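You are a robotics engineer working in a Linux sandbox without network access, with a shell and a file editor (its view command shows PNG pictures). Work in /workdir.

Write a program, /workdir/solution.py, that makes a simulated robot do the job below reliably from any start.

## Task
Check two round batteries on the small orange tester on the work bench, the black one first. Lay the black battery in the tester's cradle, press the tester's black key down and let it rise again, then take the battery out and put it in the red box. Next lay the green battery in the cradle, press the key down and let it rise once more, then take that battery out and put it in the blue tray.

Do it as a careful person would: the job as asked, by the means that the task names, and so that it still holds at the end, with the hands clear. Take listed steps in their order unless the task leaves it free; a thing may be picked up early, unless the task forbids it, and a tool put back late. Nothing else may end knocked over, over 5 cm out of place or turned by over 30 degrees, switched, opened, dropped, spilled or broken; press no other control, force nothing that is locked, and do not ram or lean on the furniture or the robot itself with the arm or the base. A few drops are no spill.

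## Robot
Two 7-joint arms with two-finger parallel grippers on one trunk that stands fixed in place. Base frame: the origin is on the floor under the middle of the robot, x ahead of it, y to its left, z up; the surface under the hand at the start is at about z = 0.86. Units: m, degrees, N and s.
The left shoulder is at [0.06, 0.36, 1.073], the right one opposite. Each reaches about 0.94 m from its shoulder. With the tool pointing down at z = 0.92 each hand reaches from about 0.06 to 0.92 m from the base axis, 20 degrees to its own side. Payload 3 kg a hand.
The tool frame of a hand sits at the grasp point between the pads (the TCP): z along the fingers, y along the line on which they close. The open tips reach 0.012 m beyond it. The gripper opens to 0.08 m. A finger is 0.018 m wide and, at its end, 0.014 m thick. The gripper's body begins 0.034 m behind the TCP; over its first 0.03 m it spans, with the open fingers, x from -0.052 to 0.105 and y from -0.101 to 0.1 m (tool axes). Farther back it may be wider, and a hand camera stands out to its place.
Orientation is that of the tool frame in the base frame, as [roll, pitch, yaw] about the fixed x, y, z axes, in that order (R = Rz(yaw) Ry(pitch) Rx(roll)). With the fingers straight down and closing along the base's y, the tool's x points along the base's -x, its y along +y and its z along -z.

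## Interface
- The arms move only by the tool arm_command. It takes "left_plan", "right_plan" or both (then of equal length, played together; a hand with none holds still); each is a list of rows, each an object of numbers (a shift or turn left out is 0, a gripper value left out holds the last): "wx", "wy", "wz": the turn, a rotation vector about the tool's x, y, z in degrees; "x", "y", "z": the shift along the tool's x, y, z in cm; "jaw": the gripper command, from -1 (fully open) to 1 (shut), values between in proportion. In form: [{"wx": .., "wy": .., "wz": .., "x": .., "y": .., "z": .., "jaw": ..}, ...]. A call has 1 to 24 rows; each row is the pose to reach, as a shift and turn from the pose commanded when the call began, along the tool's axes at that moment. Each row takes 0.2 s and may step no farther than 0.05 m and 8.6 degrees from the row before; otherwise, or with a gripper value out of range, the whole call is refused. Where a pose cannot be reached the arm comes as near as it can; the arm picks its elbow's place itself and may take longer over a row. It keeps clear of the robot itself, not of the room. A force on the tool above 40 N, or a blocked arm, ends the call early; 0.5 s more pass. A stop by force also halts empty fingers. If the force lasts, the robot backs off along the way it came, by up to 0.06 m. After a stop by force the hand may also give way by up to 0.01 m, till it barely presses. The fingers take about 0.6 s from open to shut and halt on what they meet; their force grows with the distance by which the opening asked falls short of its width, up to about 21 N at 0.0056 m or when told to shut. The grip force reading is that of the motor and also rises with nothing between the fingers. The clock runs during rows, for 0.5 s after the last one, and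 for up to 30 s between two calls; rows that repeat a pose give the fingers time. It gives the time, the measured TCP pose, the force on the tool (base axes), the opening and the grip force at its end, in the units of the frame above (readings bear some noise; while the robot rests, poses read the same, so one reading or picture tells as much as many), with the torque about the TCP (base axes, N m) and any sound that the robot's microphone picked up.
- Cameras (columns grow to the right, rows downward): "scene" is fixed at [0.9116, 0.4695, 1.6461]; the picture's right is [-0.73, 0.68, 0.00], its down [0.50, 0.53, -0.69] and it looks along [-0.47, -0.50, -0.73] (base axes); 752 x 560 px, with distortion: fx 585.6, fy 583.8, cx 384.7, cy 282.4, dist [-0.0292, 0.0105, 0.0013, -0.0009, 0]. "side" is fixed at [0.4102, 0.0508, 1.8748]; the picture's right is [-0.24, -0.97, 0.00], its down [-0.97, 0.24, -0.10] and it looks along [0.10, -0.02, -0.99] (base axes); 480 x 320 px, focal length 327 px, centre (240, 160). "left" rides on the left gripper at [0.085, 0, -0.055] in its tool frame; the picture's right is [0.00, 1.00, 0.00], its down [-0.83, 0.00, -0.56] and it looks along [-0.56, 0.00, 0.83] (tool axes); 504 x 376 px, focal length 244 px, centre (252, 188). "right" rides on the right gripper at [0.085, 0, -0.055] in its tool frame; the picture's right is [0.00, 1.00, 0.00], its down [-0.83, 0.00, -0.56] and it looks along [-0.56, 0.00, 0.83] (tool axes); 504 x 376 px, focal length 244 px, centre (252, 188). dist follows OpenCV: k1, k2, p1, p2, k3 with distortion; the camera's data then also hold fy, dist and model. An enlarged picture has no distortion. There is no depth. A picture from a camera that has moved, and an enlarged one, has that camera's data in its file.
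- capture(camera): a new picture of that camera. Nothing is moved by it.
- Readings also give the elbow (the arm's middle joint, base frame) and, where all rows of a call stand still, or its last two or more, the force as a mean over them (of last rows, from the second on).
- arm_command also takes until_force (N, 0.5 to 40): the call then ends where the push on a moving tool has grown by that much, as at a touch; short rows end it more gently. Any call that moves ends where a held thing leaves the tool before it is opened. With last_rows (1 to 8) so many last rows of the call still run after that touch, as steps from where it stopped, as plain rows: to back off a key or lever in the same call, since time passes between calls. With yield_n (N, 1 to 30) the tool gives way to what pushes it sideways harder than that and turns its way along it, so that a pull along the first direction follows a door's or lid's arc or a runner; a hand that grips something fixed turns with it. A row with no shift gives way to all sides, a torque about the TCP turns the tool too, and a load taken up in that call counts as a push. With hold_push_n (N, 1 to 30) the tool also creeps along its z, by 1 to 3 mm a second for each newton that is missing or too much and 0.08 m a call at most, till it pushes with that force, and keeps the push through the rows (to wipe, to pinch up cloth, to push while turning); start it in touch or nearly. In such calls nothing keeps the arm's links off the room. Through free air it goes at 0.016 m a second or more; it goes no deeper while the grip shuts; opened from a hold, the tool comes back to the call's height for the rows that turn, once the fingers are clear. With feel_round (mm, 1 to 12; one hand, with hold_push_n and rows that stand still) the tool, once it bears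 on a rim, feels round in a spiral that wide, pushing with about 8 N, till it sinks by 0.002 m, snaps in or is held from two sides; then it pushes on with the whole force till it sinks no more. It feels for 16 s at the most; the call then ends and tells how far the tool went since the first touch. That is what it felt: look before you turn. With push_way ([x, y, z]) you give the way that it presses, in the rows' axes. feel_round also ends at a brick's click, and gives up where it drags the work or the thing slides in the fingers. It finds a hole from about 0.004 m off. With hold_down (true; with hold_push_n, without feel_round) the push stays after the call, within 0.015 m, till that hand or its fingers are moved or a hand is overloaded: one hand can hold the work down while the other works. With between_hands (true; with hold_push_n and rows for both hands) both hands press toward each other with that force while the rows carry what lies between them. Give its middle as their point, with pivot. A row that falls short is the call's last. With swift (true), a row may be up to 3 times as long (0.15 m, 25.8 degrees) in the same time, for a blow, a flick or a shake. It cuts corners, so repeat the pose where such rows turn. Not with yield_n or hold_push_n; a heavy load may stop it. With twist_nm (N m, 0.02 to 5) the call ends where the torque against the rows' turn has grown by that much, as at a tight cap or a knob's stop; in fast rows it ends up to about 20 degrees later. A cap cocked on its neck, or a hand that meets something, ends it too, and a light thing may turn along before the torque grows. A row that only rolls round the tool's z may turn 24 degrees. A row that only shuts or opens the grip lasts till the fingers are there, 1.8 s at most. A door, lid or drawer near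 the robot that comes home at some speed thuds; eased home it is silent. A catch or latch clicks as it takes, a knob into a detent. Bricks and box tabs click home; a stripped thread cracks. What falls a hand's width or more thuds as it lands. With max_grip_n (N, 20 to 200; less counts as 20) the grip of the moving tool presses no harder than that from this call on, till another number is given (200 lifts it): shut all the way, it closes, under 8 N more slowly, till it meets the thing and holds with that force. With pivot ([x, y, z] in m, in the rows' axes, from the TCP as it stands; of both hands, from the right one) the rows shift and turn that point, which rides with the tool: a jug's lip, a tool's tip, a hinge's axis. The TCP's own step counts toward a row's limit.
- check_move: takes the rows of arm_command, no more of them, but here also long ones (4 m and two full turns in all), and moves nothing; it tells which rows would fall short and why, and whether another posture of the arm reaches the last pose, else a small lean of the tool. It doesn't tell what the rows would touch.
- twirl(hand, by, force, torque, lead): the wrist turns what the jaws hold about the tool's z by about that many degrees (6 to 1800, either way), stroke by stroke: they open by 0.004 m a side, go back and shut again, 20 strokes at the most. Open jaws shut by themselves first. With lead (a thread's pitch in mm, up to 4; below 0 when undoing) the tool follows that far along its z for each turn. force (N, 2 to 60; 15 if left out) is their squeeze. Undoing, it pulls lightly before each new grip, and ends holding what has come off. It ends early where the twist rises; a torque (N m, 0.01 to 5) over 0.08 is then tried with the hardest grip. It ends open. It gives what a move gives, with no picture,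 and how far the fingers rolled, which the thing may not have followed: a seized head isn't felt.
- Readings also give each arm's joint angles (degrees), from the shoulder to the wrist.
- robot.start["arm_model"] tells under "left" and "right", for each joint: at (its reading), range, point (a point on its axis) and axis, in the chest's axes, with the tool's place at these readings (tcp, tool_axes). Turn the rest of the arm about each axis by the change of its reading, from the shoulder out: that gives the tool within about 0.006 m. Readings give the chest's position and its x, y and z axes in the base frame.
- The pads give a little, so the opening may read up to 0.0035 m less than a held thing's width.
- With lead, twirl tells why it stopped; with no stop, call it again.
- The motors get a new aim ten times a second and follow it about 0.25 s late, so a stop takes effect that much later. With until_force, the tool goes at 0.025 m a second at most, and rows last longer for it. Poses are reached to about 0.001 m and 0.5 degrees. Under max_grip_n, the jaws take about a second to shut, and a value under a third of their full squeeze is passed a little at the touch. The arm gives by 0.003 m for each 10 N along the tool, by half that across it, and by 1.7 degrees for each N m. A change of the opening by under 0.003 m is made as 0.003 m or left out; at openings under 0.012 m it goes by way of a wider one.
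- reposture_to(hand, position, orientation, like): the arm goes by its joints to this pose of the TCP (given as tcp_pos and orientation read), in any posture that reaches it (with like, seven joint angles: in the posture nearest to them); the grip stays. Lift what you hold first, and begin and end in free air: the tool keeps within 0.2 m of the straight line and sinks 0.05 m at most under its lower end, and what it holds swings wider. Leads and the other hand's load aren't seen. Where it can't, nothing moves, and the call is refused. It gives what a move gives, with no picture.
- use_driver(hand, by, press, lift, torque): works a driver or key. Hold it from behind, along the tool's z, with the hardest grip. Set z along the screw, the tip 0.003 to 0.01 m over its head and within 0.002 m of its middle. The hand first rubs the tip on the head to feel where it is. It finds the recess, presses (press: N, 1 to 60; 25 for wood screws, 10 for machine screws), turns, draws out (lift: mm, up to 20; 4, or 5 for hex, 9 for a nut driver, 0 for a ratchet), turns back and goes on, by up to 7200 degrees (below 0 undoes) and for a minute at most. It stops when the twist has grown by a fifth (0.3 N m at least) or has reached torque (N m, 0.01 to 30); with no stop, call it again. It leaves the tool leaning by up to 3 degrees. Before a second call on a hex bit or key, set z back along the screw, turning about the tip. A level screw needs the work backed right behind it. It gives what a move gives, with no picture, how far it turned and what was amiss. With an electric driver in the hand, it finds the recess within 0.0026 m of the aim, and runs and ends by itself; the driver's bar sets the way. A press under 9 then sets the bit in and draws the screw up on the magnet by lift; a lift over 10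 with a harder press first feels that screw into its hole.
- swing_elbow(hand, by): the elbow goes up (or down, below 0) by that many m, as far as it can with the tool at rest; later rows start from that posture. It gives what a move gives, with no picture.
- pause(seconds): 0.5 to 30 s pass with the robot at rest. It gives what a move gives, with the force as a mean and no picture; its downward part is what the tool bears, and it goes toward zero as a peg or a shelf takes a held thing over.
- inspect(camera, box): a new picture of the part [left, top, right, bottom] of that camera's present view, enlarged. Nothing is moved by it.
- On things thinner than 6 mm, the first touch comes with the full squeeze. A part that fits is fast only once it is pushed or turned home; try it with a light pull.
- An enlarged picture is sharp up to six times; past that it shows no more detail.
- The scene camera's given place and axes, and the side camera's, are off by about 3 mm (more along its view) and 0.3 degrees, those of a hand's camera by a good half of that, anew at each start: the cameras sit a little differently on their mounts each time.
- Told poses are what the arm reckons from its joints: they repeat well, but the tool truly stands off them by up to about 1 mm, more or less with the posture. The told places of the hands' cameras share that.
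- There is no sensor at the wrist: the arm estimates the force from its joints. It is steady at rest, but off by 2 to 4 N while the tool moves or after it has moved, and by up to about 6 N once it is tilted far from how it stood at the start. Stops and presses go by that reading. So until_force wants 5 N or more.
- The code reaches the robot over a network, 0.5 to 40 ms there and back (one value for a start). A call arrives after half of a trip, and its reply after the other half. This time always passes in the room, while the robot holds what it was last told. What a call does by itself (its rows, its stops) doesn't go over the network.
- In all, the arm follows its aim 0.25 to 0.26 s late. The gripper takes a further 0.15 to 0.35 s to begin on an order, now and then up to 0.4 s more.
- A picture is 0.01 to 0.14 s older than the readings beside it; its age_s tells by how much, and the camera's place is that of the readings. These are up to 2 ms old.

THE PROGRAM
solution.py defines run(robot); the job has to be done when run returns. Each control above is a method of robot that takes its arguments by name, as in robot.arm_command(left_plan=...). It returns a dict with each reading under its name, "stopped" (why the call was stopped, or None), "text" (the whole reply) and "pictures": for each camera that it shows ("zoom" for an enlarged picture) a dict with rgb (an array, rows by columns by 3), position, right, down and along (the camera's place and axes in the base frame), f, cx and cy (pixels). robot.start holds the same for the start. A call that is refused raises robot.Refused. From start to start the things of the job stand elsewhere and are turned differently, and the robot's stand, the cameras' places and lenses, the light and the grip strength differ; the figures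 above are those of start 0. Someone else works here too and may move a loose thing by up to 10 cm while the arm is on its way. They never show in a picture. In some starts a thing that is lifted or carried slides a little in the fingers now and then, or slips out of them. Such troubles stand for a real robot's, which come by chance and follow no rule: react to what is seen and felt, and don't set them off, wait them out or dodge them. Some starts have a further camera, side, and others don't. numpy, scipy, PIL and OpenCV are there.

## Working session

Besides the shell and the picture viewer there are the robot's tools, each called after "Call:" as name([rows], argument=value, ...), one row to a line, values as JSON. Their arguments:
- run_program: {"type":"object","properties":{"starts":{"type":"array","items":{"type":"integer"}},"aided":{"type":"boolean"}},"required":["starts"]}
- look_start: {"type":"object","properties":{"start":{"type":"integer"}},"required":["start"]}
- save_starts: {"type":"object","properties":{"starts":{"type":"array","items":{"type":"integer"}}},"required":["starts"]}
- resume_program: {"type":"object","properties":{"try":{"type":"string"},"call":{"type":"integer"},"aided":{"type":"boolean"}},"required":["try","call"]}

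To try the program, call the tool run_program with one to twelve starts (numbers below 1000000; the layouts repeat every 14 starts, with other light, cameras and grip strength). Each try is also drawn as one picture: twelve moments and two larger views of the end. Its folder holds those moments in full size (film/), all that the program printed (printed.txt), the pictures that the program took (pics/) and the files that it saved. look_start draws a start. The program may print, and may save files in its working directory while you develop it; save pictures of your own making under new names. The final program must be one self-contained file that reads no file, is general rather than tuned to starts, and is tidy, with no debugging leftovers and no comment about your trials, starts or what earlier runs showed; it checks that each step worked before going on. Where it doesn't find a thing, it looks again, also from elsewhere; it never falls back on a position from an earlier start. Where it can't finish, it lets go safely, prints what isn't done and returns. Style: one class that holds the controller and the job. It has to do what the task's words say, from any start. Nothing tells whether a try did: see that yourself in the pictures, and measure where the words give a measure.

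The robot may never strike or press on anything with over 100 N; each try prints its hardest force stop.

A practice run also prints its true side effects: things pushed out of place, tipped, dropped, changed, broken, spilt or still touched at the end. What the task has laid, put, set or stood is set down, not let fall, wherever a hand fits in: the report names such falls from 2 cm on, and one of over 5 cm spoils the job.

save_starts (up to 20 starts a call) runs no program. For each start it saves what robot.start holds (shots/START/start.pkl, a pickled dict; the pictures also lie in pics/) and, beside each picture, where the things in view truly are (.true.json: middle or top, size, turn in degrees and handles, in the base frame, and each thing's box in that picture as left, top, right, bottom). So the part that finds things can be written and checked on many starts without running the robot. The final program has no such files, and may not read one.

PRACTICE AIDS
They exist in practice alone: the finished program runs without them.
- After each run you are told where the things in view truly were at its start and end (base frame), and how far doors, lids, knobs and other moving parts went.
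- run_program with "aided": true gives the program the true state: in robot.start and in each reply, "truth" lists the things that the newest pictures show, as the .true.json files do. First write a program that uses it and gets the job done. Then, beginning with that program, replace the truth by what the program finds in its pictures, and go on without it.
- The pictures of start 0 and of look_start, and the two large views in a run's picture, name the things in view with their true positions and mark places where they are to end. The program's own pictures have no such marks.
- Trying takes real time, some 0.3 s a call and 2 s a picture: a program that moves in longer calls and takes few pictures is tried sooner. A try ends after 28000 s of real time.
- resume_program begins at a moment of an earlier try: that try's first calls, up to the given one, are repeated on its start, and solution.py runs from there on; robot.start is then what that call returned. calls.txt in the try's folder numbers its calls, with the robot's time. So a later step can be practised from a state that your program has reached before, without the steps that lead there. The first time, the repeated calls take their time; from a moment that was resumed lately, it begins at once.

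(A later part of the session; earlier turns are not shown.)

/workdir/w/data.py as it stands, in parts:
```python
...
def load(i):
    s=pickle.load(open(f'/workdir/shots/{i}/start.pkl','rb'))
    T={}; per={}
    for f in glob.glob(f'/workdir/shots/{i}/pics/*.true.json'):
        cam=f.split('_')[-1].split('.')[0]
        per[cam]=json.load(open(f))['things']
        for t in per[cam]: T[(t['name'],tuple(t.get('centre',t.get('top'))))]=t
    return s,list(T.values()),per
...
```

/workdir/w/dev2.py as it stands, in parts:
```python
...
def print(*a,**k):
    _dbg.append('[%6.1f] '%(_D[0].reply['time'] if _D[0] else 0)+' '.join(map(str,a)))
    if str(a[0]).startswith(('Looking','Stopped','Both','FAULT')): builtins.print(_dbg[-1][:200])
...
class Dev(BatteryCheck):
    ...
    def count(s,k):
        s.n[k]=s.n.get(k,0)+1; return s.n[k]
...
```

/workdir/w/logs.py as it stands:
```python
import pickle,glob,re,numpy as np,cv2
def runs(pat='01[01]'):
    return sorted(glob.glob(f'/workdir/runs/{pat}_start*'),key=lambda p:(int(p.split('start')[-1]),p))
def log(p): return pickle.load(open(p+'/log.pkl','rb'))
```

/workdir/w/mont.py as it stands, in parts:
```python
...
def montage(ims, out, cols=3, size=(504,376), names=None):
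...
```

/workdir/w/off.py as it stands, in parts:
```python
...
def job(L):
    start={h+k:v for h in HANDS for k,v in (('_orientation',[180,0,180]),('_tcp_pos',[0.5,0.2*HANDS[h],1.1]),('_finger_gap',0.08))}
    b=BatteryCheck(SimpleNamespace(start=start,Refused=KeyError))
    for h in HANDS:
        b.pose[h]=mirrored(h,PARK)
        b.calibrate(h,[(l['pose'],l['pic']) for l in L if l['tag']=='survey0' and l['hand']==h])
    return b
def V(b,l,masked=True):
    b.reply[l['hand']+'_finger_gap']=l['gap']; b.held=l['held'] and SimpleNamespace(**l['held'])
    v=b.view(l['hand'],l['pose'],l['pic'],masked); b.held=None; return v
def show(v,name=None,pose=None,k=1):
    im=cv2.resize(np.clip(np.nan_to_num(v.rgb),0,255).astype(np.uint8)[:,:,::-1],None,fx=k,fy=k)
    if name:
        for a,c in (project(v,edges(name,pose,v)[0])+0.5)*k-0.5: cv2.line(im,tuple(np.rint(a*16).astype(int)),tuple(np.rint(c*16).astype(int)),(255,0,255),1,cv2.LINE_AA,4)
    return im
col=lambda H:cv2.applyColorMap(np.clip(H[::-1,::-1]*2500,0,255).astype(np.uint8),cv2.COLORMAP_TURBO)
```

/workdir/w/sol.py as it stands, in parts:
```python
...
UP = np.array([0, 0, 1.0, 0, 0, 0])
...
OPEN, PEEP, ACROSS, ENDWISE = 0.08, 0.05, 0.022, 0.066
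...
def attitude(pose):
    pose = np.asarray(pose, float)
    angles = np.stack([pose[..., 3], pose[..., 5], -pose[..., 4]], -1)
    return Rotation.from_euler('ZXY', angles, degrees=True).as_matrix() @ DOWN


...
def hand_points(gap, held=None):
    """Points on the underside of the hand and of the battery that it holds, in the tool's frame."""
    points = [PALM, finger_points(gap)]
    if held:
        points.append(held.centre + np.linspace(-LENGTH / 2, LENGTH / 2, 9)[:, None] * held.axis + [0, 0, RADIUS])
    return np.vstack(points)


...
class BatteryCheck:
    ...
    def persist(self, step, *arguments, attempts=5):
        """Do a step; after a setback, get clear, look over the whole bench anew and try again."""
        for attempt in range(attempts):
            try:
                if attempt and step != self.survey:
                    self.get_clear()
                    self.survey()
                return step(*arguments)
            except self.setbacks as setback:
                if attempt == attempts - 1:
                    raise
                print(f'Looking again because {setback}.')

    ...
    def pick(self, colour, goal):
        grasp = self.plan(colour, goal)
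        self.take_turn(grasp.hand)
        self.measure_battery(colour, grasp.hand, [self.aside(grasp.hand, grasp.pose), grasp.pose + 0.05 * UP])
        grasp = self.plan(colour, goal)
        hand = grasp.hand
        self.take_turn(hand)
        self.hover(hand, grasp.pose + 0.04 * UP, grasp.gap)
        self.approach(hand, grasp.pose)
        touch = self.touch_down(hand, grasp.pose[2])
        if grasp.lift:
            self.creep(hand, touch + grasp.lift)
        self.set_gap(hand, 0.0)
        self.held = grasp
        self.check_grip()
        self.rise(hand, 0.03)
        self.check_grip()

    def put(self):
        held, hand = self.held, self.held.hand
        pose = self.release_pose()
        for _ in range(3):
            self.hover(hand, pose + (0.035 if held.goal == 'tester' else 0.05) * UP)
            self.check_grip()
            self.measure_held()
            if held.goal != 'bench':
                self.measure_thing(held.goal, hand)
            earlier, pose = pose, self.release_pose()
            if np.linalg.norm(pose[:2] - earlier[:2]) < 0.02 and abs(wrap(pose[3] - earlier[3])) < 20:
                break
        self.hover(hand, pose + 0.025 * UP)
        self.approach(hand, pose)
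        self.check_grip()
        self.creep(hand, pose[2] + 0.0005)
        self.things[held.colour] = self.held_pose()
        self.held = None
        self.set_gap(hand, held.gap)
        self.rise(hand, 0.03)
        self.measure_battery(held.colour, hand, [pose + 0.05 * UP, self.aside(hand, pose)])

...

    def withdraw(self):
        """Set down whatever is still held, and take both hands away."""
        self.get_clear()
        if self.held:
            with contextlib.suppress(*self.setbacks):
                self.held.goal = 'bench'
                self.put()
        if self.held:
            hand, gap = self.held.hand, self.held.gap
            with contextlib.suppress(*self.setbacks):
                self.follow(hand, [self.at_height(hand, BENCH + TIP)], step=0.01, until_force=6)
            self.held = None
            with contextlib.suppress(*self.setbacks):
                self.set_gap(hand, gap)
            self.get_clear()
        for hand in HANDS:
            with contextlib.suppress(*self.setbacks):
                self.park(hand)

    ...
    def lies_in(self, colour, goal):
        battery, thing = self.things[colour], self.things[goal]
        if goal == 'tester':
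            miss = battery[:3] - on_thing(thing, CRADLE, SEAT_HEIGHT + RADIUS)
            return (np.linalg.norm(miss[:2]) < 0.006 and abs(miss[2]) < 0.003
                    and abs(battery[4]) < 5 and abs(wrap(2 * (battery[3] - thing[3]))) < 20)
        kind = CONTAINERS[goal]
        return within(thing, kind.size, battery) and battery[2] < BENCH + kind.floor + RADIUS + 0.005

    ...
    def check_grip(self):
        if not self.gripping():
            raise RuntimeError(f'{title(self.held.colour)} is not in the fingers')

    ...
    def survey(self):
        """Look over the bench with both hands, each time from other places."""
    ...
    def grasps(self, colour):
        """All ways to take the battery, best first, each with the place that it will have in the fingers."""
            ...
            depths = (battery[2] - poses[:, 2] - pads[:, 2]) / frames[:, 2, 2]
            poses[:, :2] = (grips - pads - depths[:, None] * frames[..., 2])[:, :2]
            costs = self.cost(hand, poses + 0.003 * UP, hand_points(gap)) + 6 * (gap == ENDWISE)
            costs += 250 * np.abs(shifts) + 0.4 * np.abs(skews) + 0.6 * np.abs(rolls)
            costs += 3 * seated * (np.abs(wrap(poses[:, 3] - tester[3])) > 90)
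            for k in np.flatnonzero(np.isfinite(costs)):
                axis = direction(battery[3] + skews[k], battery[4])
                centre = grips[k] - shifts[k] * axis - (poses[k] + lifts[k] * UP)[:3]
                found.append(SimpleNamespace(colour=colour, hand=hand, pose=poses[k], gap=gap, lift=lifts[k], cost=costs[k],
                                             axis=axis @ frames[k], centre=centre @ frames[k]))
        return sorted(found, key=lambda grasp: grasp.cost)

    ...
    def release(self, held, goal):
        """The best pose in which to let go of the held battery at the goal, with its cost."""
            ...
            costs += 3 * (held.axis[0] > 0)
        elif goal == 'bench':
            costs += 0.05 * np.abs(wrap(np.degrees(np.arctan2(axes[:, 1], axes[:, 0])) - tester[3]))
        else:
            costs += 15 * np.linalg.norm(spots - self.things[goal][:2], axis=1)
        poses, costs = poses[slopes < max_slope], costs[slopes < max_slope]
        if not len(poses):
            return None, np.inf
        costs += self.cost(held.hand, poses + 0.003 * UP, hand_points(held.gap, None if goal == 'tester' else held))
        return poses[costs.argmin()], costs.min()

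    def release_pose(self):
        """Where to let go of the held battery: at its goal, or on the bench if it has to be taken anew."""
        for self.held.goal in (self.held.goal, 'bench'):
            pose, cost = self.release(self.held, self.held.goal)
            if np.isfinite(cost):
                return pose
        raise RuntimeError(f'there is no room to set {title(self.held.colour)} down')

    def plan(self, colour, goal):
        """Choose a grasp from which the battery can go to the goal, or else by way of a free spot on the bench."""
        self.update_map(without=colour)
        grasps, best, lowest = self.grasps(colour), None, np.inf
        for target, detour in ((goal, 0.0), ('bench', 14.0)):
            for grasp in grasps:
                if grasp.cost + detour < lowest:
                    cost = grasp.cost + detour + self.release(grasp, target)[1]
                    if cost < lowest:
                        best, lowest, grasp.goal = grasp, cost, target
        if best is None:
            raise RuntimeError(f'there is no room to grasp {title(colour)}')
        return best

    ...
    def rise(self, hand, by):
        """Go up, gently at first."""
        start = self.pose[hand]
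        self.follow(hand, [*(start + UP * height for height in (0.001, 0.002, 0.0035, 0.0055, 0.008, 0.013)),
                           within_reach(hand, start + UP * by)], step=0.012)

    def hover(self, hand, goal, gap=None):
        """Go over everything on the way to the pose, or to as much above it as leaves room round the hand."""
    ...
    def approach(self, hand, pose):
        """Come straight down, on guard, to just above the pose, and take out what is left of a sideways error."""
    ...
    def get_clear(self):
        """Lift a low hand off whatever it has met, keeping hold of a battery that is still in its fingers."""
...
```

```bash
cd /workdir; awk '{t=substr($0,2,6)+0; if (t>270) print}' runs/016_start54/dbg.txt | cut -c1-220; grep -h "MOVED\|FORCE" runs/016_*/dbg.txt | cut -c1-200
```

```text
[ 281.4]    touch 1.2 [-2.1, 0.6, 6.9]
[ 282.9]    gap 0.0 0.0122 [-1.6, -0.1, 7.0]
[ 284.3]    FORCE [-0.3, 0.8, 0.2] stopped in row 5 (right hand): the force on the tool passed its limit at 40 N (the readings are from after the stop); the commanded pose is now the measured one battery_green [0.7643, -
[ 284.3] Looking again because the right arm stopped (stopped in row 5 (right hand): the force on the tool passed its limit at 40 N (the readings are from after the stop); the commanded pose is now the measured one).
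[ 286.9] survey1
[ 343.1]    heard thud
[ 343.1]    FORCE [1.2, 1.2, -0.1] stopped in row 13 (right hand): the held thing left the tool; the commanded pose is now the measured one survey1 [0.3585, -0.5103, 1.116, 2.8927, -2.1, 0.1999]
[ 343.1] Looking again because the right arm stopped (stopped in row 13 (right hand): the held thing left the tool; the commanded pose is now the measured one).
[ 344.6]    gap 0.008 0.0081 [1.0, 1.3, 1.0]
[ 344.6] survey2
[ 398.9]       see tester s 0.76 q 0.97 [0.6, -1.4, 0.6, -0.1, 0.0]
[ 398.9]       see box s 0.95 q 0.93 [-0.9, -1.7, 0.1, -0.3, 0.0]
[ 398.9]       see tray s 0.86 q 1.00 [0.8, 0.7, 0.0, -0.3, 0.0]
[ 398.9]       see green s 0.25 q 0.68 [-1.4, -2.1, 1.4, -3.6, -2.4]
[ 398.9]    cpu 5.1
[ 398.9] Looking again because there is no room to grasp the green battery.
[ 398.9] survey3
[ 455.0]       see tester s 0.78 q 1.00 [0.6, -1.2, 0.3, 0.3, 0.0]
[ 455.0]       see box s 0.93 q 0.82 [-0.6, -1.7, -0.3, -0.5, 0.0]
[ 455.0]       see tray s 0.88 q 1.00 [0.7, 0.6, 0.2, -0.2, 0.0]
[ 455.0]       see green s 0.98 q 0.99 [-1.2, -2.5, 0.4, -2.3, -1.8]
[ 455.0]    cpu 4.8
[ 455.0] plan green tray -> tray right [0.374, -0.505, 0.875, -87.282, 28.0, 0.0] 0.066 11.9 cpu 2.2
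[ 455.0]    look green right
[ 468.2]       see green s 0.76 q 0.89 [0.1, 0.1, 0.0, -1.3, -1.0]
[ 468.2]       see green s 0.76 q 0.89 [0.1, 0.1, 0.0, -1.3, -1.0]
[ 468.2] plan green tray -> tray right [0.375, -0.503, 0.874, -86.279, 20.0, 0.0] 0.066 10.6 cpu 2.3
[ 477.1]    touch 0.4 [-1.1, 1.9, 7.5]
[ 480.9]    gap 0.0 0.0496 [-0.6, 1.7, -0.1]
[ 483.1]    release tray [0.6723, 0.1057, 0.8905, 434.841, 0.0, 0.0]
[ 490.4]       see held s 1.00 q 0.77 [-0.3, -0.0, -0.0, -1.8, -3.1]
[ 490.4]       in hand [6.7, -0.0, 7.8] -> [6.4, -0.4, 8.7] gap 0.0496
[ 490.4]       see tray s 1.00 q 1.00 [0.7, 0.3, 0.1, -0.2, 0.0]
[ 490.4]    release tray [0.6699, 0.0847, 0.8856, 89.7962, 0.0, 0.0]
[ 492.9]       see held s 1.00 q 0.85 [0.0, -0.5, 0.1, -3.5, -2.3]
[ 492.9]       in hand [6.4, -0.4, 8.7] -> [6.2, -0.4, 8.4] gap 0.0496
[ 492.9]       see tray s 1.00 q 1.00 [0.0, 0.3, -0.1, -0.1, 0.0]
[ 492.9]    release tray [0.6699, 0.0782, 0.8851, 89.926, 0.0, 0.0]
[ 504.9]    MOVED green [0.67  0.072 0.878] [0.67  0.069 0.87 ] -180.0 -180.0 goal_tray {'left': [0.33, 0.6, 1.12], 'right': [0.67, 0.08, 0.89]}
[ 504.9]    gap 0.066 0.0533 [-3.1, -1.0, 0.8]
[ 507.0]    MOVED green [0.67  0.069 0.87 ] [0.669 0.144 0.898] -180.0 -174.0 goal_tray {'left': [0.33, 0.6, 1.12], 'right': [0.67, 0.08, 0.92]}
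[ 507.0]    MOVED battery tray [0.67  0.1   0.863] [0.669 0.099 0.892] -90.0 -90.0 goal_tray {'left': [0.33, 0.6, 1.12], 'right': [0.67, 0.08, 0.92]}
[ 507.0]    look green right
[ 508.4]    MOVED green [0.669 0.144 0.898] [0.672 0.137 0.87 ] -174.0 175.0 battery_green {'left': [0.33, 0.6, 1.12], 'right': [0.67, 0.08, 0.94]}
[ 508.4]    MOVED battery tray [0.669 0.099 0.892] [0.672 0.098 0.863] -90.0 -90.0 battery_green {'left': [0.33, 0.6, 1.12], 'right': [0.67, 0.08, 0.94]}
[ 509.9]    MOVED green [0.672 0.137 0.87 ] [0.678 0.096 0.87 ] 175.0 178.0 battery_green {'left': [0.33, 0.6, 1.12], 'right': [0.62, 0.11, 0.95]}
[ 509.9] Looking again because the green battery is not to be seen.
[ 509.9] survey4
[ 516.6]    heard thud
[ 516.6]    MOVED green [0.678 0.096 0.87 ] [0.599 0.04  0.867] 178.0 177.0 survey4 {'left': [0.33, 0.6, 1.12], 'right': [0.33, -0.6, 1.12]}
[ 520.5]    MOVED green [0.599 0.04  0.867] [0.678 0.096 0.87 ] 177.0 178.0 survey4 {'left': [0.35, 0.24, 1.12], 'right': [0.33, -0.6, 1.12]}
[ 525.0]    MOVED green [0.678 0.096 0.87 ] [0.672 0.137 0.87 ] 178.0 175.0 survey4 {'left': [0.73, 0.31, 1.07], 'right': [0.33, -0.6, 1.12]}
[ 528.6]    MOVED green [0.672 0.137 0.87 ] [0.678 0.096 0.87 ] 175.0 178.0 survey4 {'left': [0.74, 0.28, 1.07], 'right': [0.33, -0.6, 1.12]}
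[ 535.6]    MOVED green [0.678 0.096 0.87 ] [0.672 0.137 0.87 ] 178.0 175.0 survey4 {'left': [0.67, 0.02, 1.07], 'right': [0.33, -0.6, 1.12]}
[ 542.0]    MOVED green [0.672 0.137 0.87 ] [0.599 0.04  0.867] 175.0 177.0 survey4 {'left': [0.33, 0.6, 1.12], 'right': [0.33, -0.6, 1.12]}
[ 560.3]    MOVED green [0.599 0.04  0.867] [0.672 0.137 0.87 ] 177.0 175.0 survey4 {'left': [0.33, 0.6, 1.12], 'right': [0.67, -0.02, 1.07]}
[ 566.6]    MOVED green [0.672 0.137 0.87 ] [0.599 0.04  0.867] 175.0 177.0 survey4 {'left': [0.33, 0.6, 1.12], 'right': [0.33, -0.6, 1.12]}
[ 566.6]       see tester s 0.74 q 1.00 [0.5, -1.4, -0.3, -0.2, 0.0]
[ 566.6]       see box s 0.91 q 0.83 [-0.2, -1.5, -0.7, -0.4, 0.0]
[ 566.6]       see tray s 0.89 q 1.00 [1.1, 0.1, 0.0, -0.2, 0.0]
[ 566.6]       see green s 0.81 q 0.99 [-1.4, 0.4, -0.2, 0.1, -1.1]
[ 566.6]    cpu 5.2
[ 566.6] plan green tray -> tray left [0.6, 0.039, 0.872, 357.061, 0.0, 0.0] 0.022 1.0 cpu 74.8
[ 566.6]    look green left
[ 601.2]    MOVED green [0.599 0.04  0.867] [0.672 0.137 0.87 ] 177.0 175.0 battery_green {'left': [0.63, 0.08, 0.93], 'right': [0.33, -0.6, 1.12]}
[ 602.8]       see green s 0.76 q 0.94 [62.6, 103.3, -3.8, 2.1, -0.5]
[ 602.8]       see green s 0.76 q 0.94 [62.6, 103.3, -3.8, 2.1, -0.5]
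[ 602.8] plan green tray -> tray left [0.601, 0.04, 0.872, 357.149, 0.0, 0.0] 0.022 0.3 cpu 50.9
[ 638.9]    touch 0.8 [2.2, 1.0, 3.8]
[ 642.4]    gap 0.0 0.0122 [2.6, 1.3, -0.7]
[ 644.6]    release tray [0.6719, 0.0619, 0.877, 299.8013, 0.0, 0.0]
[ 648.4]       see held s 1.00 q 0.74 [-6.6, 74.3, 49.1, -55.1, -0.3]
[ 648.4]       in hand [0.0, 0.0, 7.3] -> [0.4, 0.1, 9.9] gap 0.0122
[ 648.4]       see tray s 1.00 q 1.00 [1.3, 0.0, 0.1, -0.1, 0.0]
[ 648.4]    release tray [0.6721, 0.0613, 0.8797, 299.9068, 0.0, 0.0]
[ 659.4]    gap 0.022 0.0222 [1.4, -0.8, 1.2]
[ 661.6]    look green left
[ 664.5]       see green s 0.48 q 0.95 [-6.2, 75.2, 0.8, -54.9, 0.5]
[ 664.5]       see green s 0.48 q 0.95 [-6.2, 75.2, 0.8, -54.9, 0.5]
[ 664.5] Both batteries are checked and put away.
[ 669.8]    MOVED green [0.672 0.137 0.87 ] [0.671 0.062 0.87 ] 175.0 120.0 battery_green {'left': [0.33, 0.6, 1.12], 'right': [0.33, -0.6, 1.12]}
[ 246.4]    MOVED green [0.671 0.13  0.876] [0.67 0.13 0.87] 0.0 0.0 goal_tray {'left': [0.33, 0.6, 1.12], 'right': [0.68, 0.13, 0.89]}
[ 133.8]    MOVED black [ 0.764 -0.042  0.894] [ 0.764 -0.042  0.888] -8.0 -8.0 goal_tester {'left': [0.33, 0.6, 1.12], 'right': [0.76, -0.04, 0.9]}
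[ 284.3]    FORCE [-0.3, 0.8, 0.2] stopped in row 5 (right hand): the force on the tool passed its limit at 40 N (the readings are from after the stop); the commanded pose is now the measured one batt
[ 343.1]    FORCE [1.2, 1.2, -0.1] stopped in row 13 (right hand): the held thing left the tool; the commanded pose is now the measured one survey1 [0.3585, -0.5103, 1.116, 2.8927, -2.1, 0.1999]
[ 504.9]    MOVED green [0.67  0.072 0.878] [0.67  0.069 0.87 ] -180.0 -180.0 goal_tray {'left': [0.33, 0.6, 1.12], 'right': [0.67, 0.08, 0.89]}
[ 507.0]    MOVED green [0.67  0.069 0.87 ] [0.669 0.144 0.898] -180.0 -174.0 goal_tray {'left': [0.33, 0.6, 1.12], 'right': [0.67, 0.08, 0.92]}
[ 507.0]    MOVED battery tray [0.67  0.1   0.863] [0.669 0.099 0.892] -90.0 -90.0 goal_tray {'left': [0.33, 0.6, 1.12], 'right': [0.67, 0.08, 0.92]}
[ 508.4]    MOVED green [0.669 0.144 0.898] [0.672 0.137 0.87 ] -174.0 175.0 battery_green {'left': [0.33, 0.6, 1.12], 'right': [0.67, 0.08, 0.94]}
[ 508.4]    MOVED battery tray [0.669 0.099 0.892] [0.672 0.098 0.863] -90.0 -90.0 battery_green {'left': [0.33, 0.6, 1.12], 'right': [0.67, 0.08, 0.94]}
[ 509.9]    MOVED green [0.672 0.137 0.87 ] [0.678 0.096 0.87 ] 175.0 178.0 battery_green {'left': [0.33, 0.6, 1.12], 'right': [0.62, 0.11, 0.95]}
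[ 516.6]    MOVED green [0.678 0.096 0.87 ] [0.599 0.04  0.867] 178.0 177.0 survey4 {'left': [0.33, 0.6, 1.12], 'right': [0.33, -0.6, 1.12]}
[ 520.5]    MOVED green [0.599 0.04  0.867] [0.678 0.096 0.87 ] 177.0 178.0 survey4 {'left': [0.35, 0.24, 1.12], 'right': [0.33, -0.6, 1.12]}
[ 525.0]    MOVED green [0.678 0.096 0.87 ] [0.672 0.137 0.87 ] 178.0 175.0 survey4 {'left': [0.73, 0.31, 1.07], 'right': [0.33, -0.6, 1.12]}
[ 528.6]    MOVED green [0.672 0.137 0.87 ] [0.678 0.096 0.87 ] 175.0 178.0 survey4 {'left': [0.74, 0.28, 1.07], 'right': [0.33, -0.6, 1.12]}
[ 535.6]    MOVED green [0.678 0.096 0.87 ] [0.672 0.137 0.87 ] 178.0 175.0 survey4 {'left': [0.67, 0.02, 1.07], 'right': [0.33, -0.6, 1.12]}
[ 542.0]    MOVED green [0.672 0.137 0.87 ] [0.599 0.04  0.867] 175.0 177.0 survey4 {'left': [0.33, 0.6, 1.12], 'right': [0.33, -0.6, 1.12]}
[ 560.3]    MOVED green [0.599 0.04  0.867] [0.672 0.137 0.87 ] 177.0 175.0 survey4 {'left': [0.33, 0.6, 1.12], 'right': [0.67, -0.02, 1.07]}
[ 566.6]    MOVED green [0.672 0.137 0.87 ] [0.599 0.04  0.867] 175.0 177.0 survey4 {'left': [0.33, 0.6, 1.12], 'right': [0.33, -0.6, 1.12]}
[ 601.2]    MOVED green [0.599 0.04  0.867] [0.672 0.137 0.87 ] 177.0 175.0 battery_green {'left': [0.63, 0.08, 0.93], 'right': [0.33, -0.6, 1.12]}
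[ 669.8]    MOVED green [0.672 0.137 0.87 ] [0.671 0.062 0.87 ] 175.0 120.0 battery_green {'left': [0.33, 0.6, 1.12], 'right': [0.33, -0.6, 1.12]}
```

View /workdir/runs/016_start54/film.png

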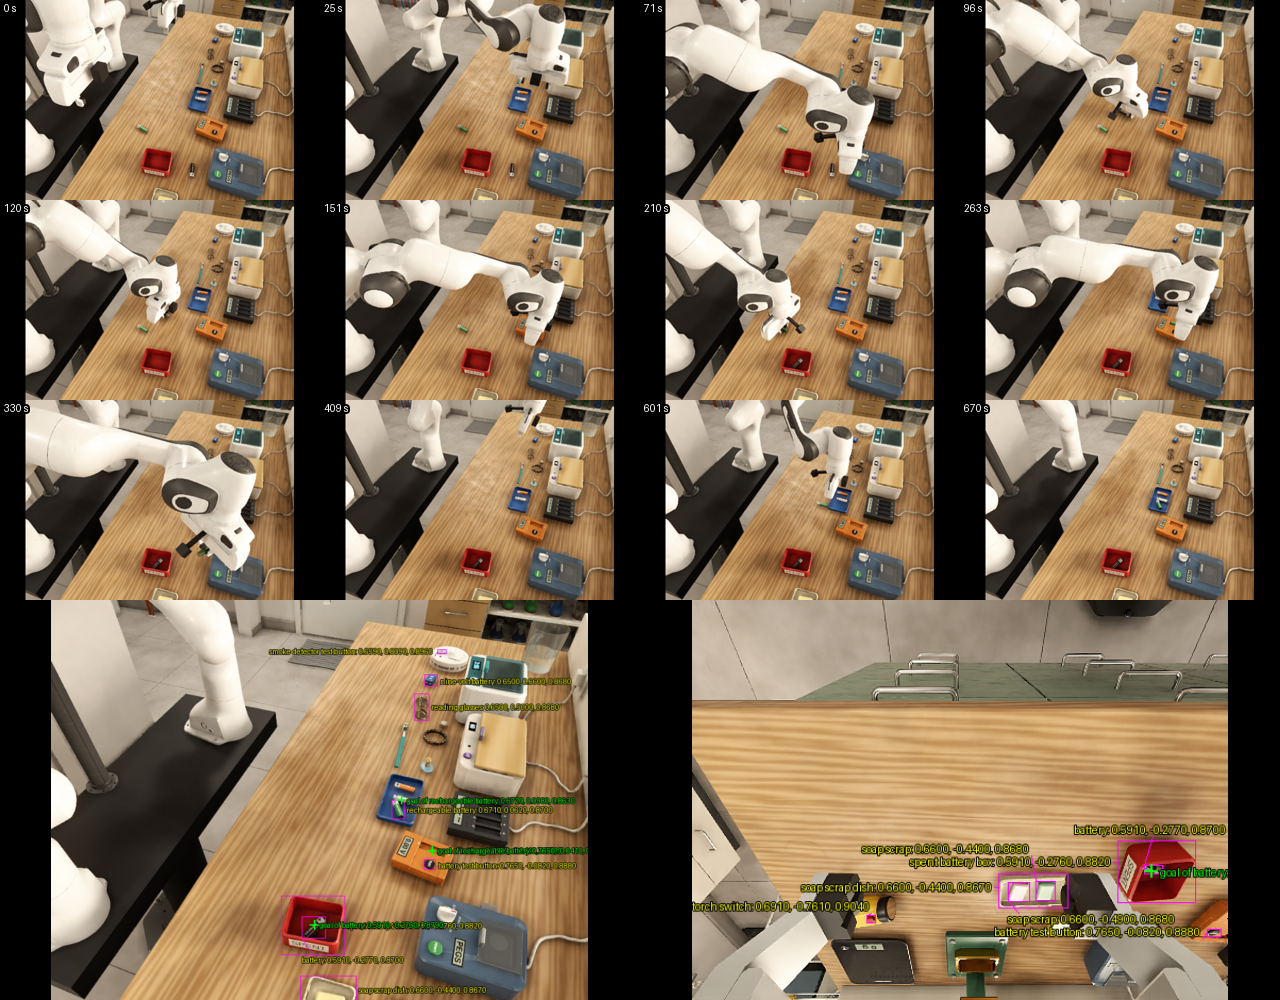

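```bash
cd /workdir/w; grep -h "in hand" ../runs/016_start54/dbg.txt; awk '{t=substr($0,2,6)+0; if (t>255 && t<285) print}' ../runs/016_start54/dbg.txt | cut -c1-330;  grep -n "" ../runs/016_start54/calls.txt | sed -n 158,176p | cut -c1-250
cat > t8.py <<'EOF'
from off import *
p=runs('016')[10]; L=log(p); print(p)
for l in L:
    if l['tag']=='survey1' and l['hand']=='right':
        t=l['truth']['green']; q=l['pose']; F=attitude(q); print(l['time'],(np.array(t['centre'])-q[:3])@F*1e3,t['tilt'],l['gap'])
M=pickle.load(open(p+'/maps.pkl','rb'))
montage([col(m[1]) for m in M],'a.png',cols=2,size=(750,500))
EOF
python t8.py; grep -h "in hand" ../runs/01[56]_*/dbg.txt | awk -F'[][,]' '{d=$10-$6; if (d>1.8 || d<-1.8) print}'
```

```text
[  89.2]       in hand [3.1, 0.0, 7.7] -> [3.1, 0.4, 7.9] gap 0.0496
[ 127.0]       in hand [0.0, 0.0, 7.3] -> [-0.1, 0.0, 6.7] gap 0.0126
[ 177.6]       in hand [0.0, 0.0, 11.3] -> [-0.7, 0.0, 13.9] gap 0.0122
[ 222.8]       in hand [0.0, 0.0, 7.3] -> [0.1, 0.0, 8.6] gap 0.0126
[ 490.4]       in hand [6.7, -0.0, 7.8] -> [6.4, -0.4, 8.7] gap 0.0496
[ 492.9]       in hand [6.4, -0.4, 8.7] -> [6.2, -0.4, 8.4] gap 0.0496
[ 648.4]       in hand [0.0, 0.0, 7.3] -> [0.4, 0.1, 9.9] gap 0.0122
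[ 255.1] plan green tray -> tray right [0.766, -0.042, 0.9, 352.037, 0.0, 0.0] 0.022 0.3 cpu 6.9
[ 255.1]    look green right
[ 264.9]       see green s 0.75 q 1.00 [-1.0, -0.0, 1.5, 0.0, -1.4]
[ 264.9] plan green tray -> tray right [0.765, -0.042, 0.9, 352.037, 0.0, 0.0] 0.022 0.3 cpu 6.8
[ 281.4]    touch 1.2 [-2.1, 0.6, 6.9]
[ 282.9]    gap 0.0 0.0122 [-1.6, -0.1, 7.0]
[ 284.3]    FORCE [-0.3, 0.8, 0.2] stopped in row 5 (right hand): the force on the tool passed its limit at 40 N (the readings are from after the stop); the commanded pose is now the measured one battery_green [0.7643, -0.042, 0.9011, -8.0003, 0.2, -0.1]
[ 284.3] Looking again because the right arm stopped (stopped in row 5 (right hand): the force on the tool passed its limit at 40 N (the readings are from after the stop); the commanded pose is now the measured one).
158:158 253.1 s inspect
159:159 255.1 s arm_command
160:160 263.3 s arm_command
161:161 263.3 s inspect
162:162 264.9 s arm_command
163:163 264.9 s inspect
164:164 273.2 s arm_command
165:165 275.4 s arm_command
166:166 276.5 s arm_command
167:167 277.7 s arm_command
168:168 278.8 s arm_command
169:169 281.4 s arm_command
170:170 282.9 s arm_command
171:171 284.3 s arm_command
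172:172 286.9 s arm_command
173:173 287.8 s arm_command
174:174 292.8 s arm_command
175:175 295.9 s arm_command
176:176 295.9 s capture
/workdir/runs/016_start54
322.1 [-1.04  0.55 13.92] 16 0.0122
324.5 [-0.52  0.68 13.85] 16 0.0122
326.7 [-0.66  0.2  14.1 ] 6 0.0122
330.3 [-0.98  0.21 15.67] 6 0.0122
333.9 [-0.98 -0.55 15.27] 6 0.0122
337.3 [-1.21  0.01 15.08] 9 0.0122
340.1 [-0.53  1.02 15.12] 13 0.0122
[  92.2]       in hand [-6.3, 0.0, 7.6] -> [-6.2, -0.0, 10.4] gap 0.0123
[ 176.2]       in hand [0.0, 0.0, 7.3] -> [0.2, 0.0, 9.5] gap 0.0122
[ 146.4]       in hand [6.0, -0.0, 11.7] -> [5.6, -0.0, 14.4] gap 0.0121
[ 187.4]       in hand [6.3, -0.0, 7.6] -> [6.6, -0.1, 9.5] gap 0.0121
[ 248.0]       in hand [6.0, 0.0, 11.9] -> [5.9, -0.0, 14.1] gap 0.0119
[ 177.6]       in hand [0.0, 0.0, 11.3] -> [-0.7, 0.0, 13.9] gap 0.0122
[ 648.4]       in hand [0.0, 0.0, 7.3] -> [0.4, 0.1, 9.9] gap 0.0122
[ 225.7]       in hand [0.0, 0.0, 7.3] -> [-0.2, -0.0, 9.6] gap 0.0121
```

View /workdir/w/a.png

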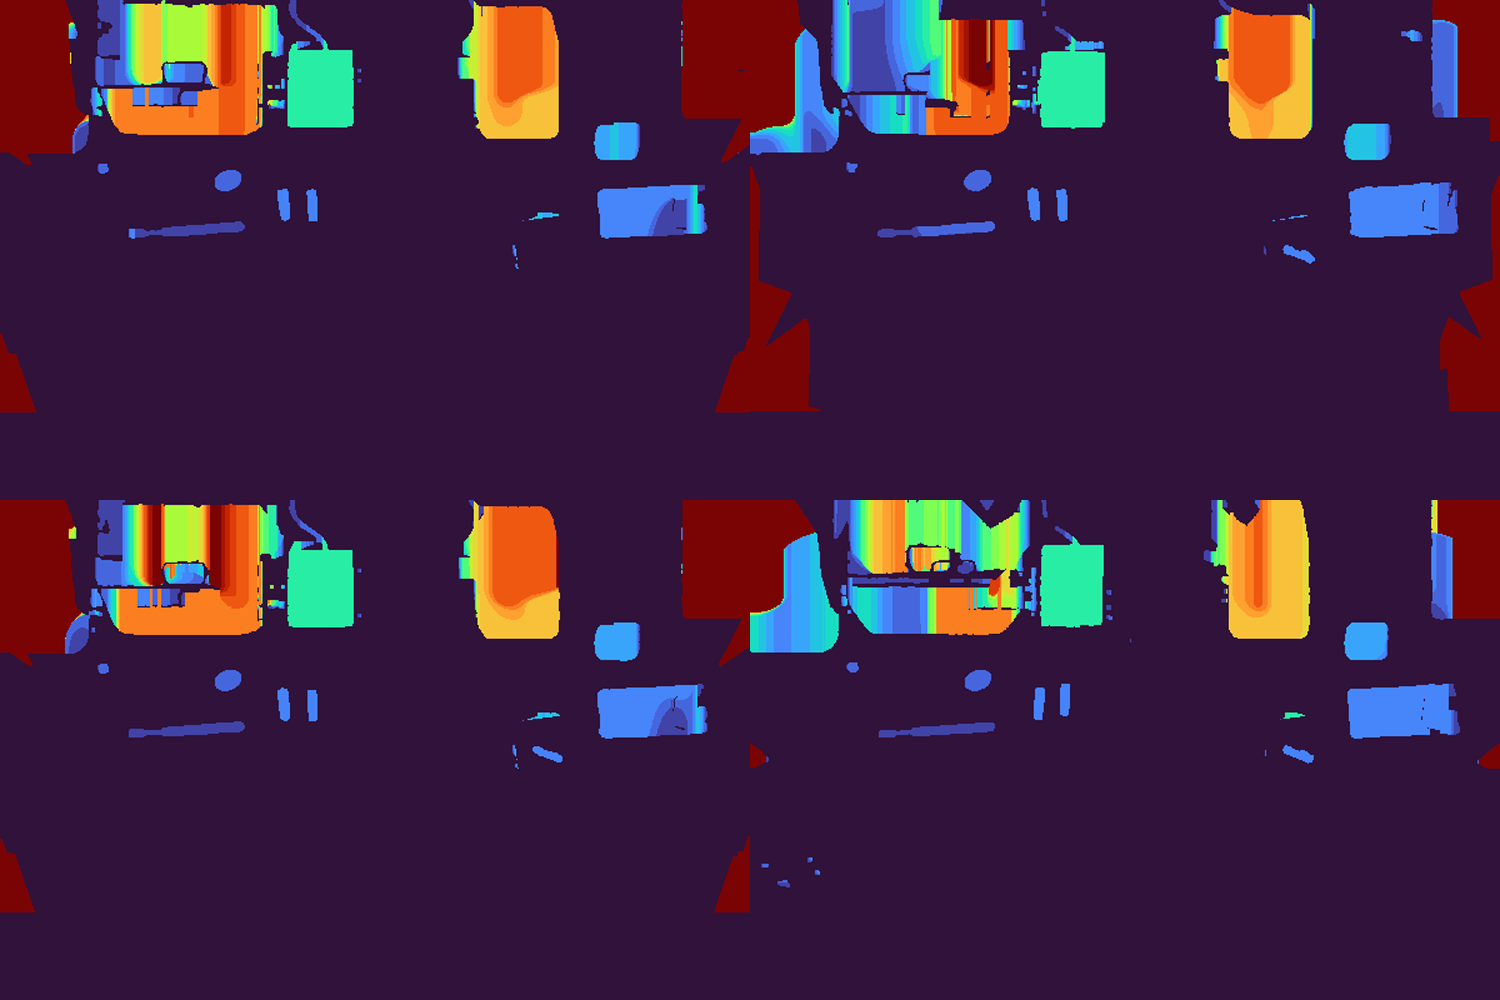

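```bash
cd /workdir/w; grep -h "display \[0" ../runs/01[56]_*/dbg.txt | awk '{print $0}' | sed 's/.*display \(\[[^]]*\]\).*/\1/' | paste - - - - ; cat > t9.py <<'EOF'
from off import *
ims=[]
for p in runs('016')[:3]:
    L=log(p); b=job(L)
    for l in L:
        if l['tag']=='display': ims.append(show(V(b,l)))
montage(ims,'a.png',cols=6,size=(250,200))
EOF
python t9.py
```

```text
[0.814]	[0.964, 0.847]	[0.895]	[0.997, 0.897]
[0.811]	[0.964, 0.849]	[0.898]	[0.997, 0.894]
[0.807]	[0.96, 0.848]	[0.896]	[0.995, 0.895]
[0.818]	[0.965, 0.847]	[0.907]	[0.992, 0.899]
[0.816]	[0.966, 0.849]	[0.899]	[0.998, 0.897]
[0.815]	[0.961, 0.849]	[0.898]	[0.998, 0.898]
[0.802]	[0.959, 0.834]	[0.873]	[0.996, 0.875]
[0.816]	[0.964, 0.843]	[0.897]	[0.997, 0.897]
[0.812]	[0.96, 0.853]	[0.894]	[0.989, 0.896]
[0.81]	[0.965, 0.839]	[0.895]	[0.997, 0.897]
[0.802]	[0.958, 0.833]	[0.892]	[0.995, 0.897]
[0.819]	[0.965, 0.848]	[0.888]	[0.995, 0.89]
[0.806]	[0.962, 0.844]	[0.887]	[0.997, 0.891]
[0.806]	[0.957, 0.849]	[0.897]	[0.996, 0.899]
```

View /workdir/w/a.png

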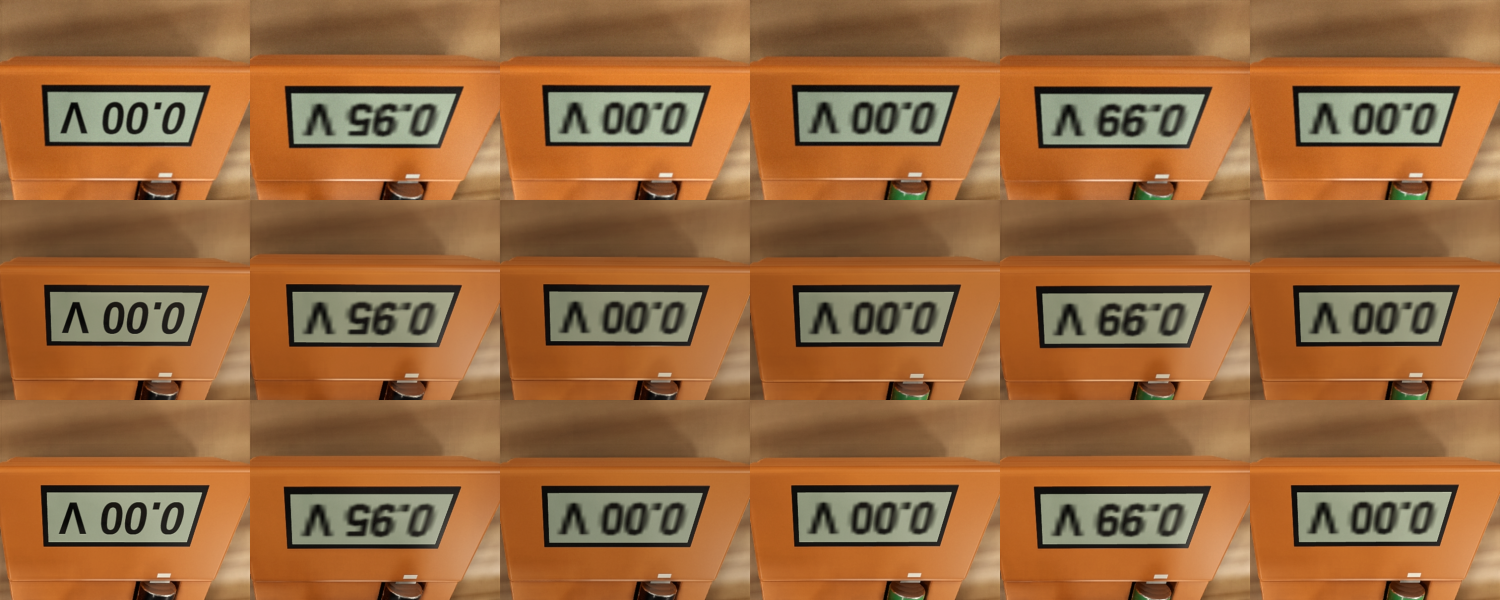

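```bash
cd /workdir/w; python - <<'EOF'
s=open('sol.py').read()
def rep(a,b,n=1):
    global s
    assert s.count(a)==n,(a,s.count(a))
    s=s.replace(a,b)
rep('''        """Do a step; after a setback, get clear, look over the whole bench anew and try again."""''',
    '''        """Do a step; after a setback, free the hands, look over the whole bench anew and try again."""''')
rep('''                    self.get_clear()
                    self.survey()''','''                    self.set_aside()
                    self.survey()''')
rep('''        self.hover(hand, grasp.pose + 0.04 * UP, grasp.gap)''','''        self.hover(hand, grasp.pose + 0.04 * UP, grasp.opening)''')
rep('''        self.check_grip()
        self.rise(hand, 0.03)
        self.check_grip()

    def put(self):
        held, hand = self.held, self.held.hand
        pose = self.release_pose()
        for _ in range(3):
            self.hover(hand, pose + (0.035 if held.goal == 'tester' else 0.05) * UP)
''','''        self.check_grip()
        try:
            self.rise(hand, 0.03)
        except RuntimeError:
            # A battery that slides in the fingers can jolt the hand without being lost.
            self.check_grip()
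            self.rise(hand, 0.03)
        self.check_grip()

    def put(self):
        held, hand = self.held, self.held.hand
        pose = self.release_pose()
        for _ in range(3):
            height = 0.035 if held.goal == 'tester' else 0.05
            self.hover(hand, pose + height * UP)
''')
rep('''        self.hover(hand, pose + 0.025 * UP)
        self.approach(hand, pose)
        self.check_grip()''','''        self.hover(hand, pose + height * UP)
        self.approach(hand, pose)
        self.check_grip()''')
rep('''    def withdraw(self):
        """Set down whatever is still held, and take both hands away."""
        self.get_clear()
        if self.held:
            with contextlib.suppress(*self.setbacks):
                self.held.goal = 'bench'
                self.put()
        if self.held:
''','''    def set_aside(self):
        """Get clear, and lay a battery that is still held on a free spot of the bench."""
        self.get_clear()
        if self.held:
            self.held.goal = 'bench'
            with contextlib.suppress(*self.setbacks):
                self.put()
            self.get_clear()

    def withdraw(self):
        """Let go safely of whatever is still held, and take both hands away."""
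        self.set_aside()
        if self.held:
''')
rep('''                found.append(SimpleNamespace(colour=colour, hand=hand, pose=poses[k], gap=gap, lift=lifts[k], cost=costs[k],
                                             axis=axis @ frames[k], centre=centre @ frames[k]))''',
'''                found.append(SimpleNamespace(colour=colour, hand=hand, pose=poses[k], lift=lifts[k], cost=costs[k],
                                             opening=gap, gap=gap if gap == ENDWISE else ACROSS,
                                             axis=axis @ frames[k], centre=centre @ frames[k]))''')
rep('''        if goal == 'tester':
            if held.gap == ENDWISE:
                return None, np.inf
            spots''','''        if held.gap == ENDWISE and goal != 'bench':
            return None, np.inf
        if goal == 'tester':
            spots''')
rep("costs += self.cost(held.hand, poses + 0.003 * UP, hand_points(held.gap","costs += self.cost(held.hand, poses + 0.001 * UP, hand_points(held.gap")
rep('''            for grasp in grasps:
                if grasp.cost + detour < lowest:
                    cost = grasp.cost + detour + self.release(grasp, target)[1]
                    if cost < lowest:
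                        best, lowest, grasp.goal = grasp, cost, target
''','''            workable = 0
            for grasp in grasps[:None if target == 'tester' else 150]:
                if grasp.cost + detour < lowest and workable < 20:
                    cost = grasp.cost + detour + self.release(grasp, target)[1]
                    workable += np.isfinite(cost)
                    if cost < lowest:
                        best, lowest, grasp.goal = grasp, cost, target
''')
open('sol.py','w').write(s)
EOF
cd ..; for f in runs/01[56]_*/dbg.txt; do awk '/release box/{f=1} f&&/look black/{g=1} g&&/see black/{l=$0} g&&/plan green/{print l; exit}' $f; done; grep -h "release tray" runs/01[56]_*/dbg.txt | cut -c1-90 | tail -32; grep -h "see held" runs/01[56]_*/dbg.txt | awk '{print $(NF-5)}' | sort | head -12 | xargs;  grep -h "see box\|see tray\|see tester" runs/01[56]_*/dbg.txt | awk '{print $(NF-5), $(NF-9)}' | sort | head -12 | xargs
```

```text
[ 151.2]       see black s 0.15 q 0.86 [0.1, 0.3, -0.4, -0.1, -0.9]
[ 197.6]       see black s 0.20 q 0.73 [-1.0, 0.5, -0.5, -1.3, -1.5]
[ 146.3]       see black s 0.17 q 0.73 [-0.6, 0.6, 0.1, -1.4, -2.0]
[ 151.7]       see black s 0.17 q 0.80 [-1.3, 0.8, -0.3, -1.2, -1.7]
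[ 150.5]       see black s 0.29 q 0.74 [-0.6, -0.2, 0.7, -1.1, -2.2]
[ 158.5]       see black s 0.21 q 0.73 [-1.2, 0.4, 0.7, -0.9, -2.2]
[ 151.7]       see black s 0.22 q 0.87 [0.3, 1.3, -0.2, 0.0, -0.9]
[ 152.1]       see black s 0.21 q 0.83 [-0.5, 0.7, -0.2, -0.5, -1.3]
[ 153.0]       see black s 0.23 q 0.88 [0.2, 0.2, -2.3, -0.4, 0.0]
[ 151.7]       see black s 0.26 q 0.87 [-0.3, 0.4, 0.3, -0.8, -1.4]
[ 162.3]       see black s 0.18 q 0.74 [-1.3, -0.7, 1.4, -1.6, -2.3]
[ 163.4]       see black s 0.17 q 0.75 [-0.7, 0.2, 1.2, -0.8, -2.9]
[ 194.7]       see black s 0.33 q 0.93 [-0.4, -0.2, 0.7, -0.8, -1.4]
[ 203.5]       see black s 0.27 q 0.79 [-0.8, 0.3, 0.3, -0.9, -2.6]
[ 286.1]    release tray [0.6733, 0.1111, 0.8821, 419.9597, 8.0, 0.0]
[ 289.7]    release tray [0.6742, 0.1193, 0.8857, 404.8179, 0.0, 0.0]
[ 224.1]    release tray [0.6708, 0.0652, 0.881, 420.1855, 0.0, 0.0]
[ 228.0]    release tray [0.6697, 0.0657, 0.8812, 419.9319, 0.0, 0.0]
[ 227.3]    release tray [0.6673, 0.1183, 0.8855, 134.9164, 4.0, 0.0]
[ 233.6]    release tray [0.6739, 0.1301, 0.8864, 360.4653, 4.0, 0.0]
[ 239.2]    release tray [0.6757, 0.1297, 0.8864, 359.9366, 4.0, 0.0]
[ 226.2]    release tray [0.6743, 0.1178, 0.8855, 404.9483, 4.0, 0.0]
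[ 229.2]    release tray [0.6756, 0.1123, 0.886, 405.1706, 4.0, 0.0]
[ 232.3]    release tray [0.675, 0.1168, 0.8855, 404.9902, 4.0, 0.0]
[ 235.3]    release tray [0.6691, 0.1112, 0.8842, 135.0231, 12.0, 0.0]
[ 239.7]    release tray [0.6754, 0.1295, 0.8866, 360.2209, 4.0, 0.0]
[ 245.3]    release tray [0.6761, 0.1294, 0.8865, 359.8167, 4.0, 0.0]
[ 221.7]    release tray [0.7249, 0.1556, 0.8855, 315.08, 4.0, 0.0]
[ 224.4]    release tray [0.7256, 0.1553, 0.8857, 315.406, 4.0, 0.0]
[ 233.2]    release tray [0.6701, 0.0651, 0.881, 419.8736, 0.0, 0.0]
[ 236.8]    release tray [0.6695, 0.0658, 0.8814, 419.8825, 0.0, 0.0]
[ 235.4]    release tray [0.6204, 0.115, 0.881, 420.129, 0.0, 0.0]
[ 239.3]    release tray [0.6193, 0.1089, 0.8809, 419.6751, 0.0, 0.0]
[ 233.4]    release tray [0.619, 0.1153, 0.881, 419.9964, 0.0, 0.0]
[ 237.1]    release tray [0.62, 0.1099, 0.8815, 419.9772, 0.0, 0.0]
[ 238.9]    release tray [0.675, 0.1112, 0.8868, 389.9623, 0.0, 0.0]
[ 241.4]    release tray [0.6748, 0.119, 0.8859, 403.9641, 4.0, 0.0]
[ 245.4]    release tray [0.6747, 0.1106, 0.8868, 389.681, 0.0, 0.0]
[ 248.0]    release tray [0.673, 0.112, 0.8861, 404.8008, 8.0, 0.0]
[ 483.1]    release tray [0.6723, 0.1057, 0.8905, 434.841, 0.0, 0.0]
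[ 490.4]    release tray [0.6699, 0.0847, 0.8856, 89.7962, 0.0, 0.0]
[ 492.9]    release tray [0.6699, 0.0782, 0.8851, 89.926, 0.0, 0.0]
[ 644.6]    release tray [0.6719, 0.0619, 0.877, 299.8013, 0.0, 0.0]
[ 648.4]    release tray [0.6721, 0.0613, 0.8797, 299.9068, 0.0, 0.0]
[ 279.1]    release tray [0.6697, 0.0647, 0.881, 419.7479, 0.0, 0.0]
[ 282.8]    release tray [0.6696, 0.0588, 0.8824, 420.0537, 0.0, 0.0]
0.57 0.65 0.65 0.69 0.70 0.70 0.70 0.71 0.71 0.72 0.72 0.73
0.64 box 0.81 box 0.81 box 0.81 box 0.82 box 0.83 box 0.84 box 0.84 box 0.84 box 0.84 box 0.85 box 0.85 box
```

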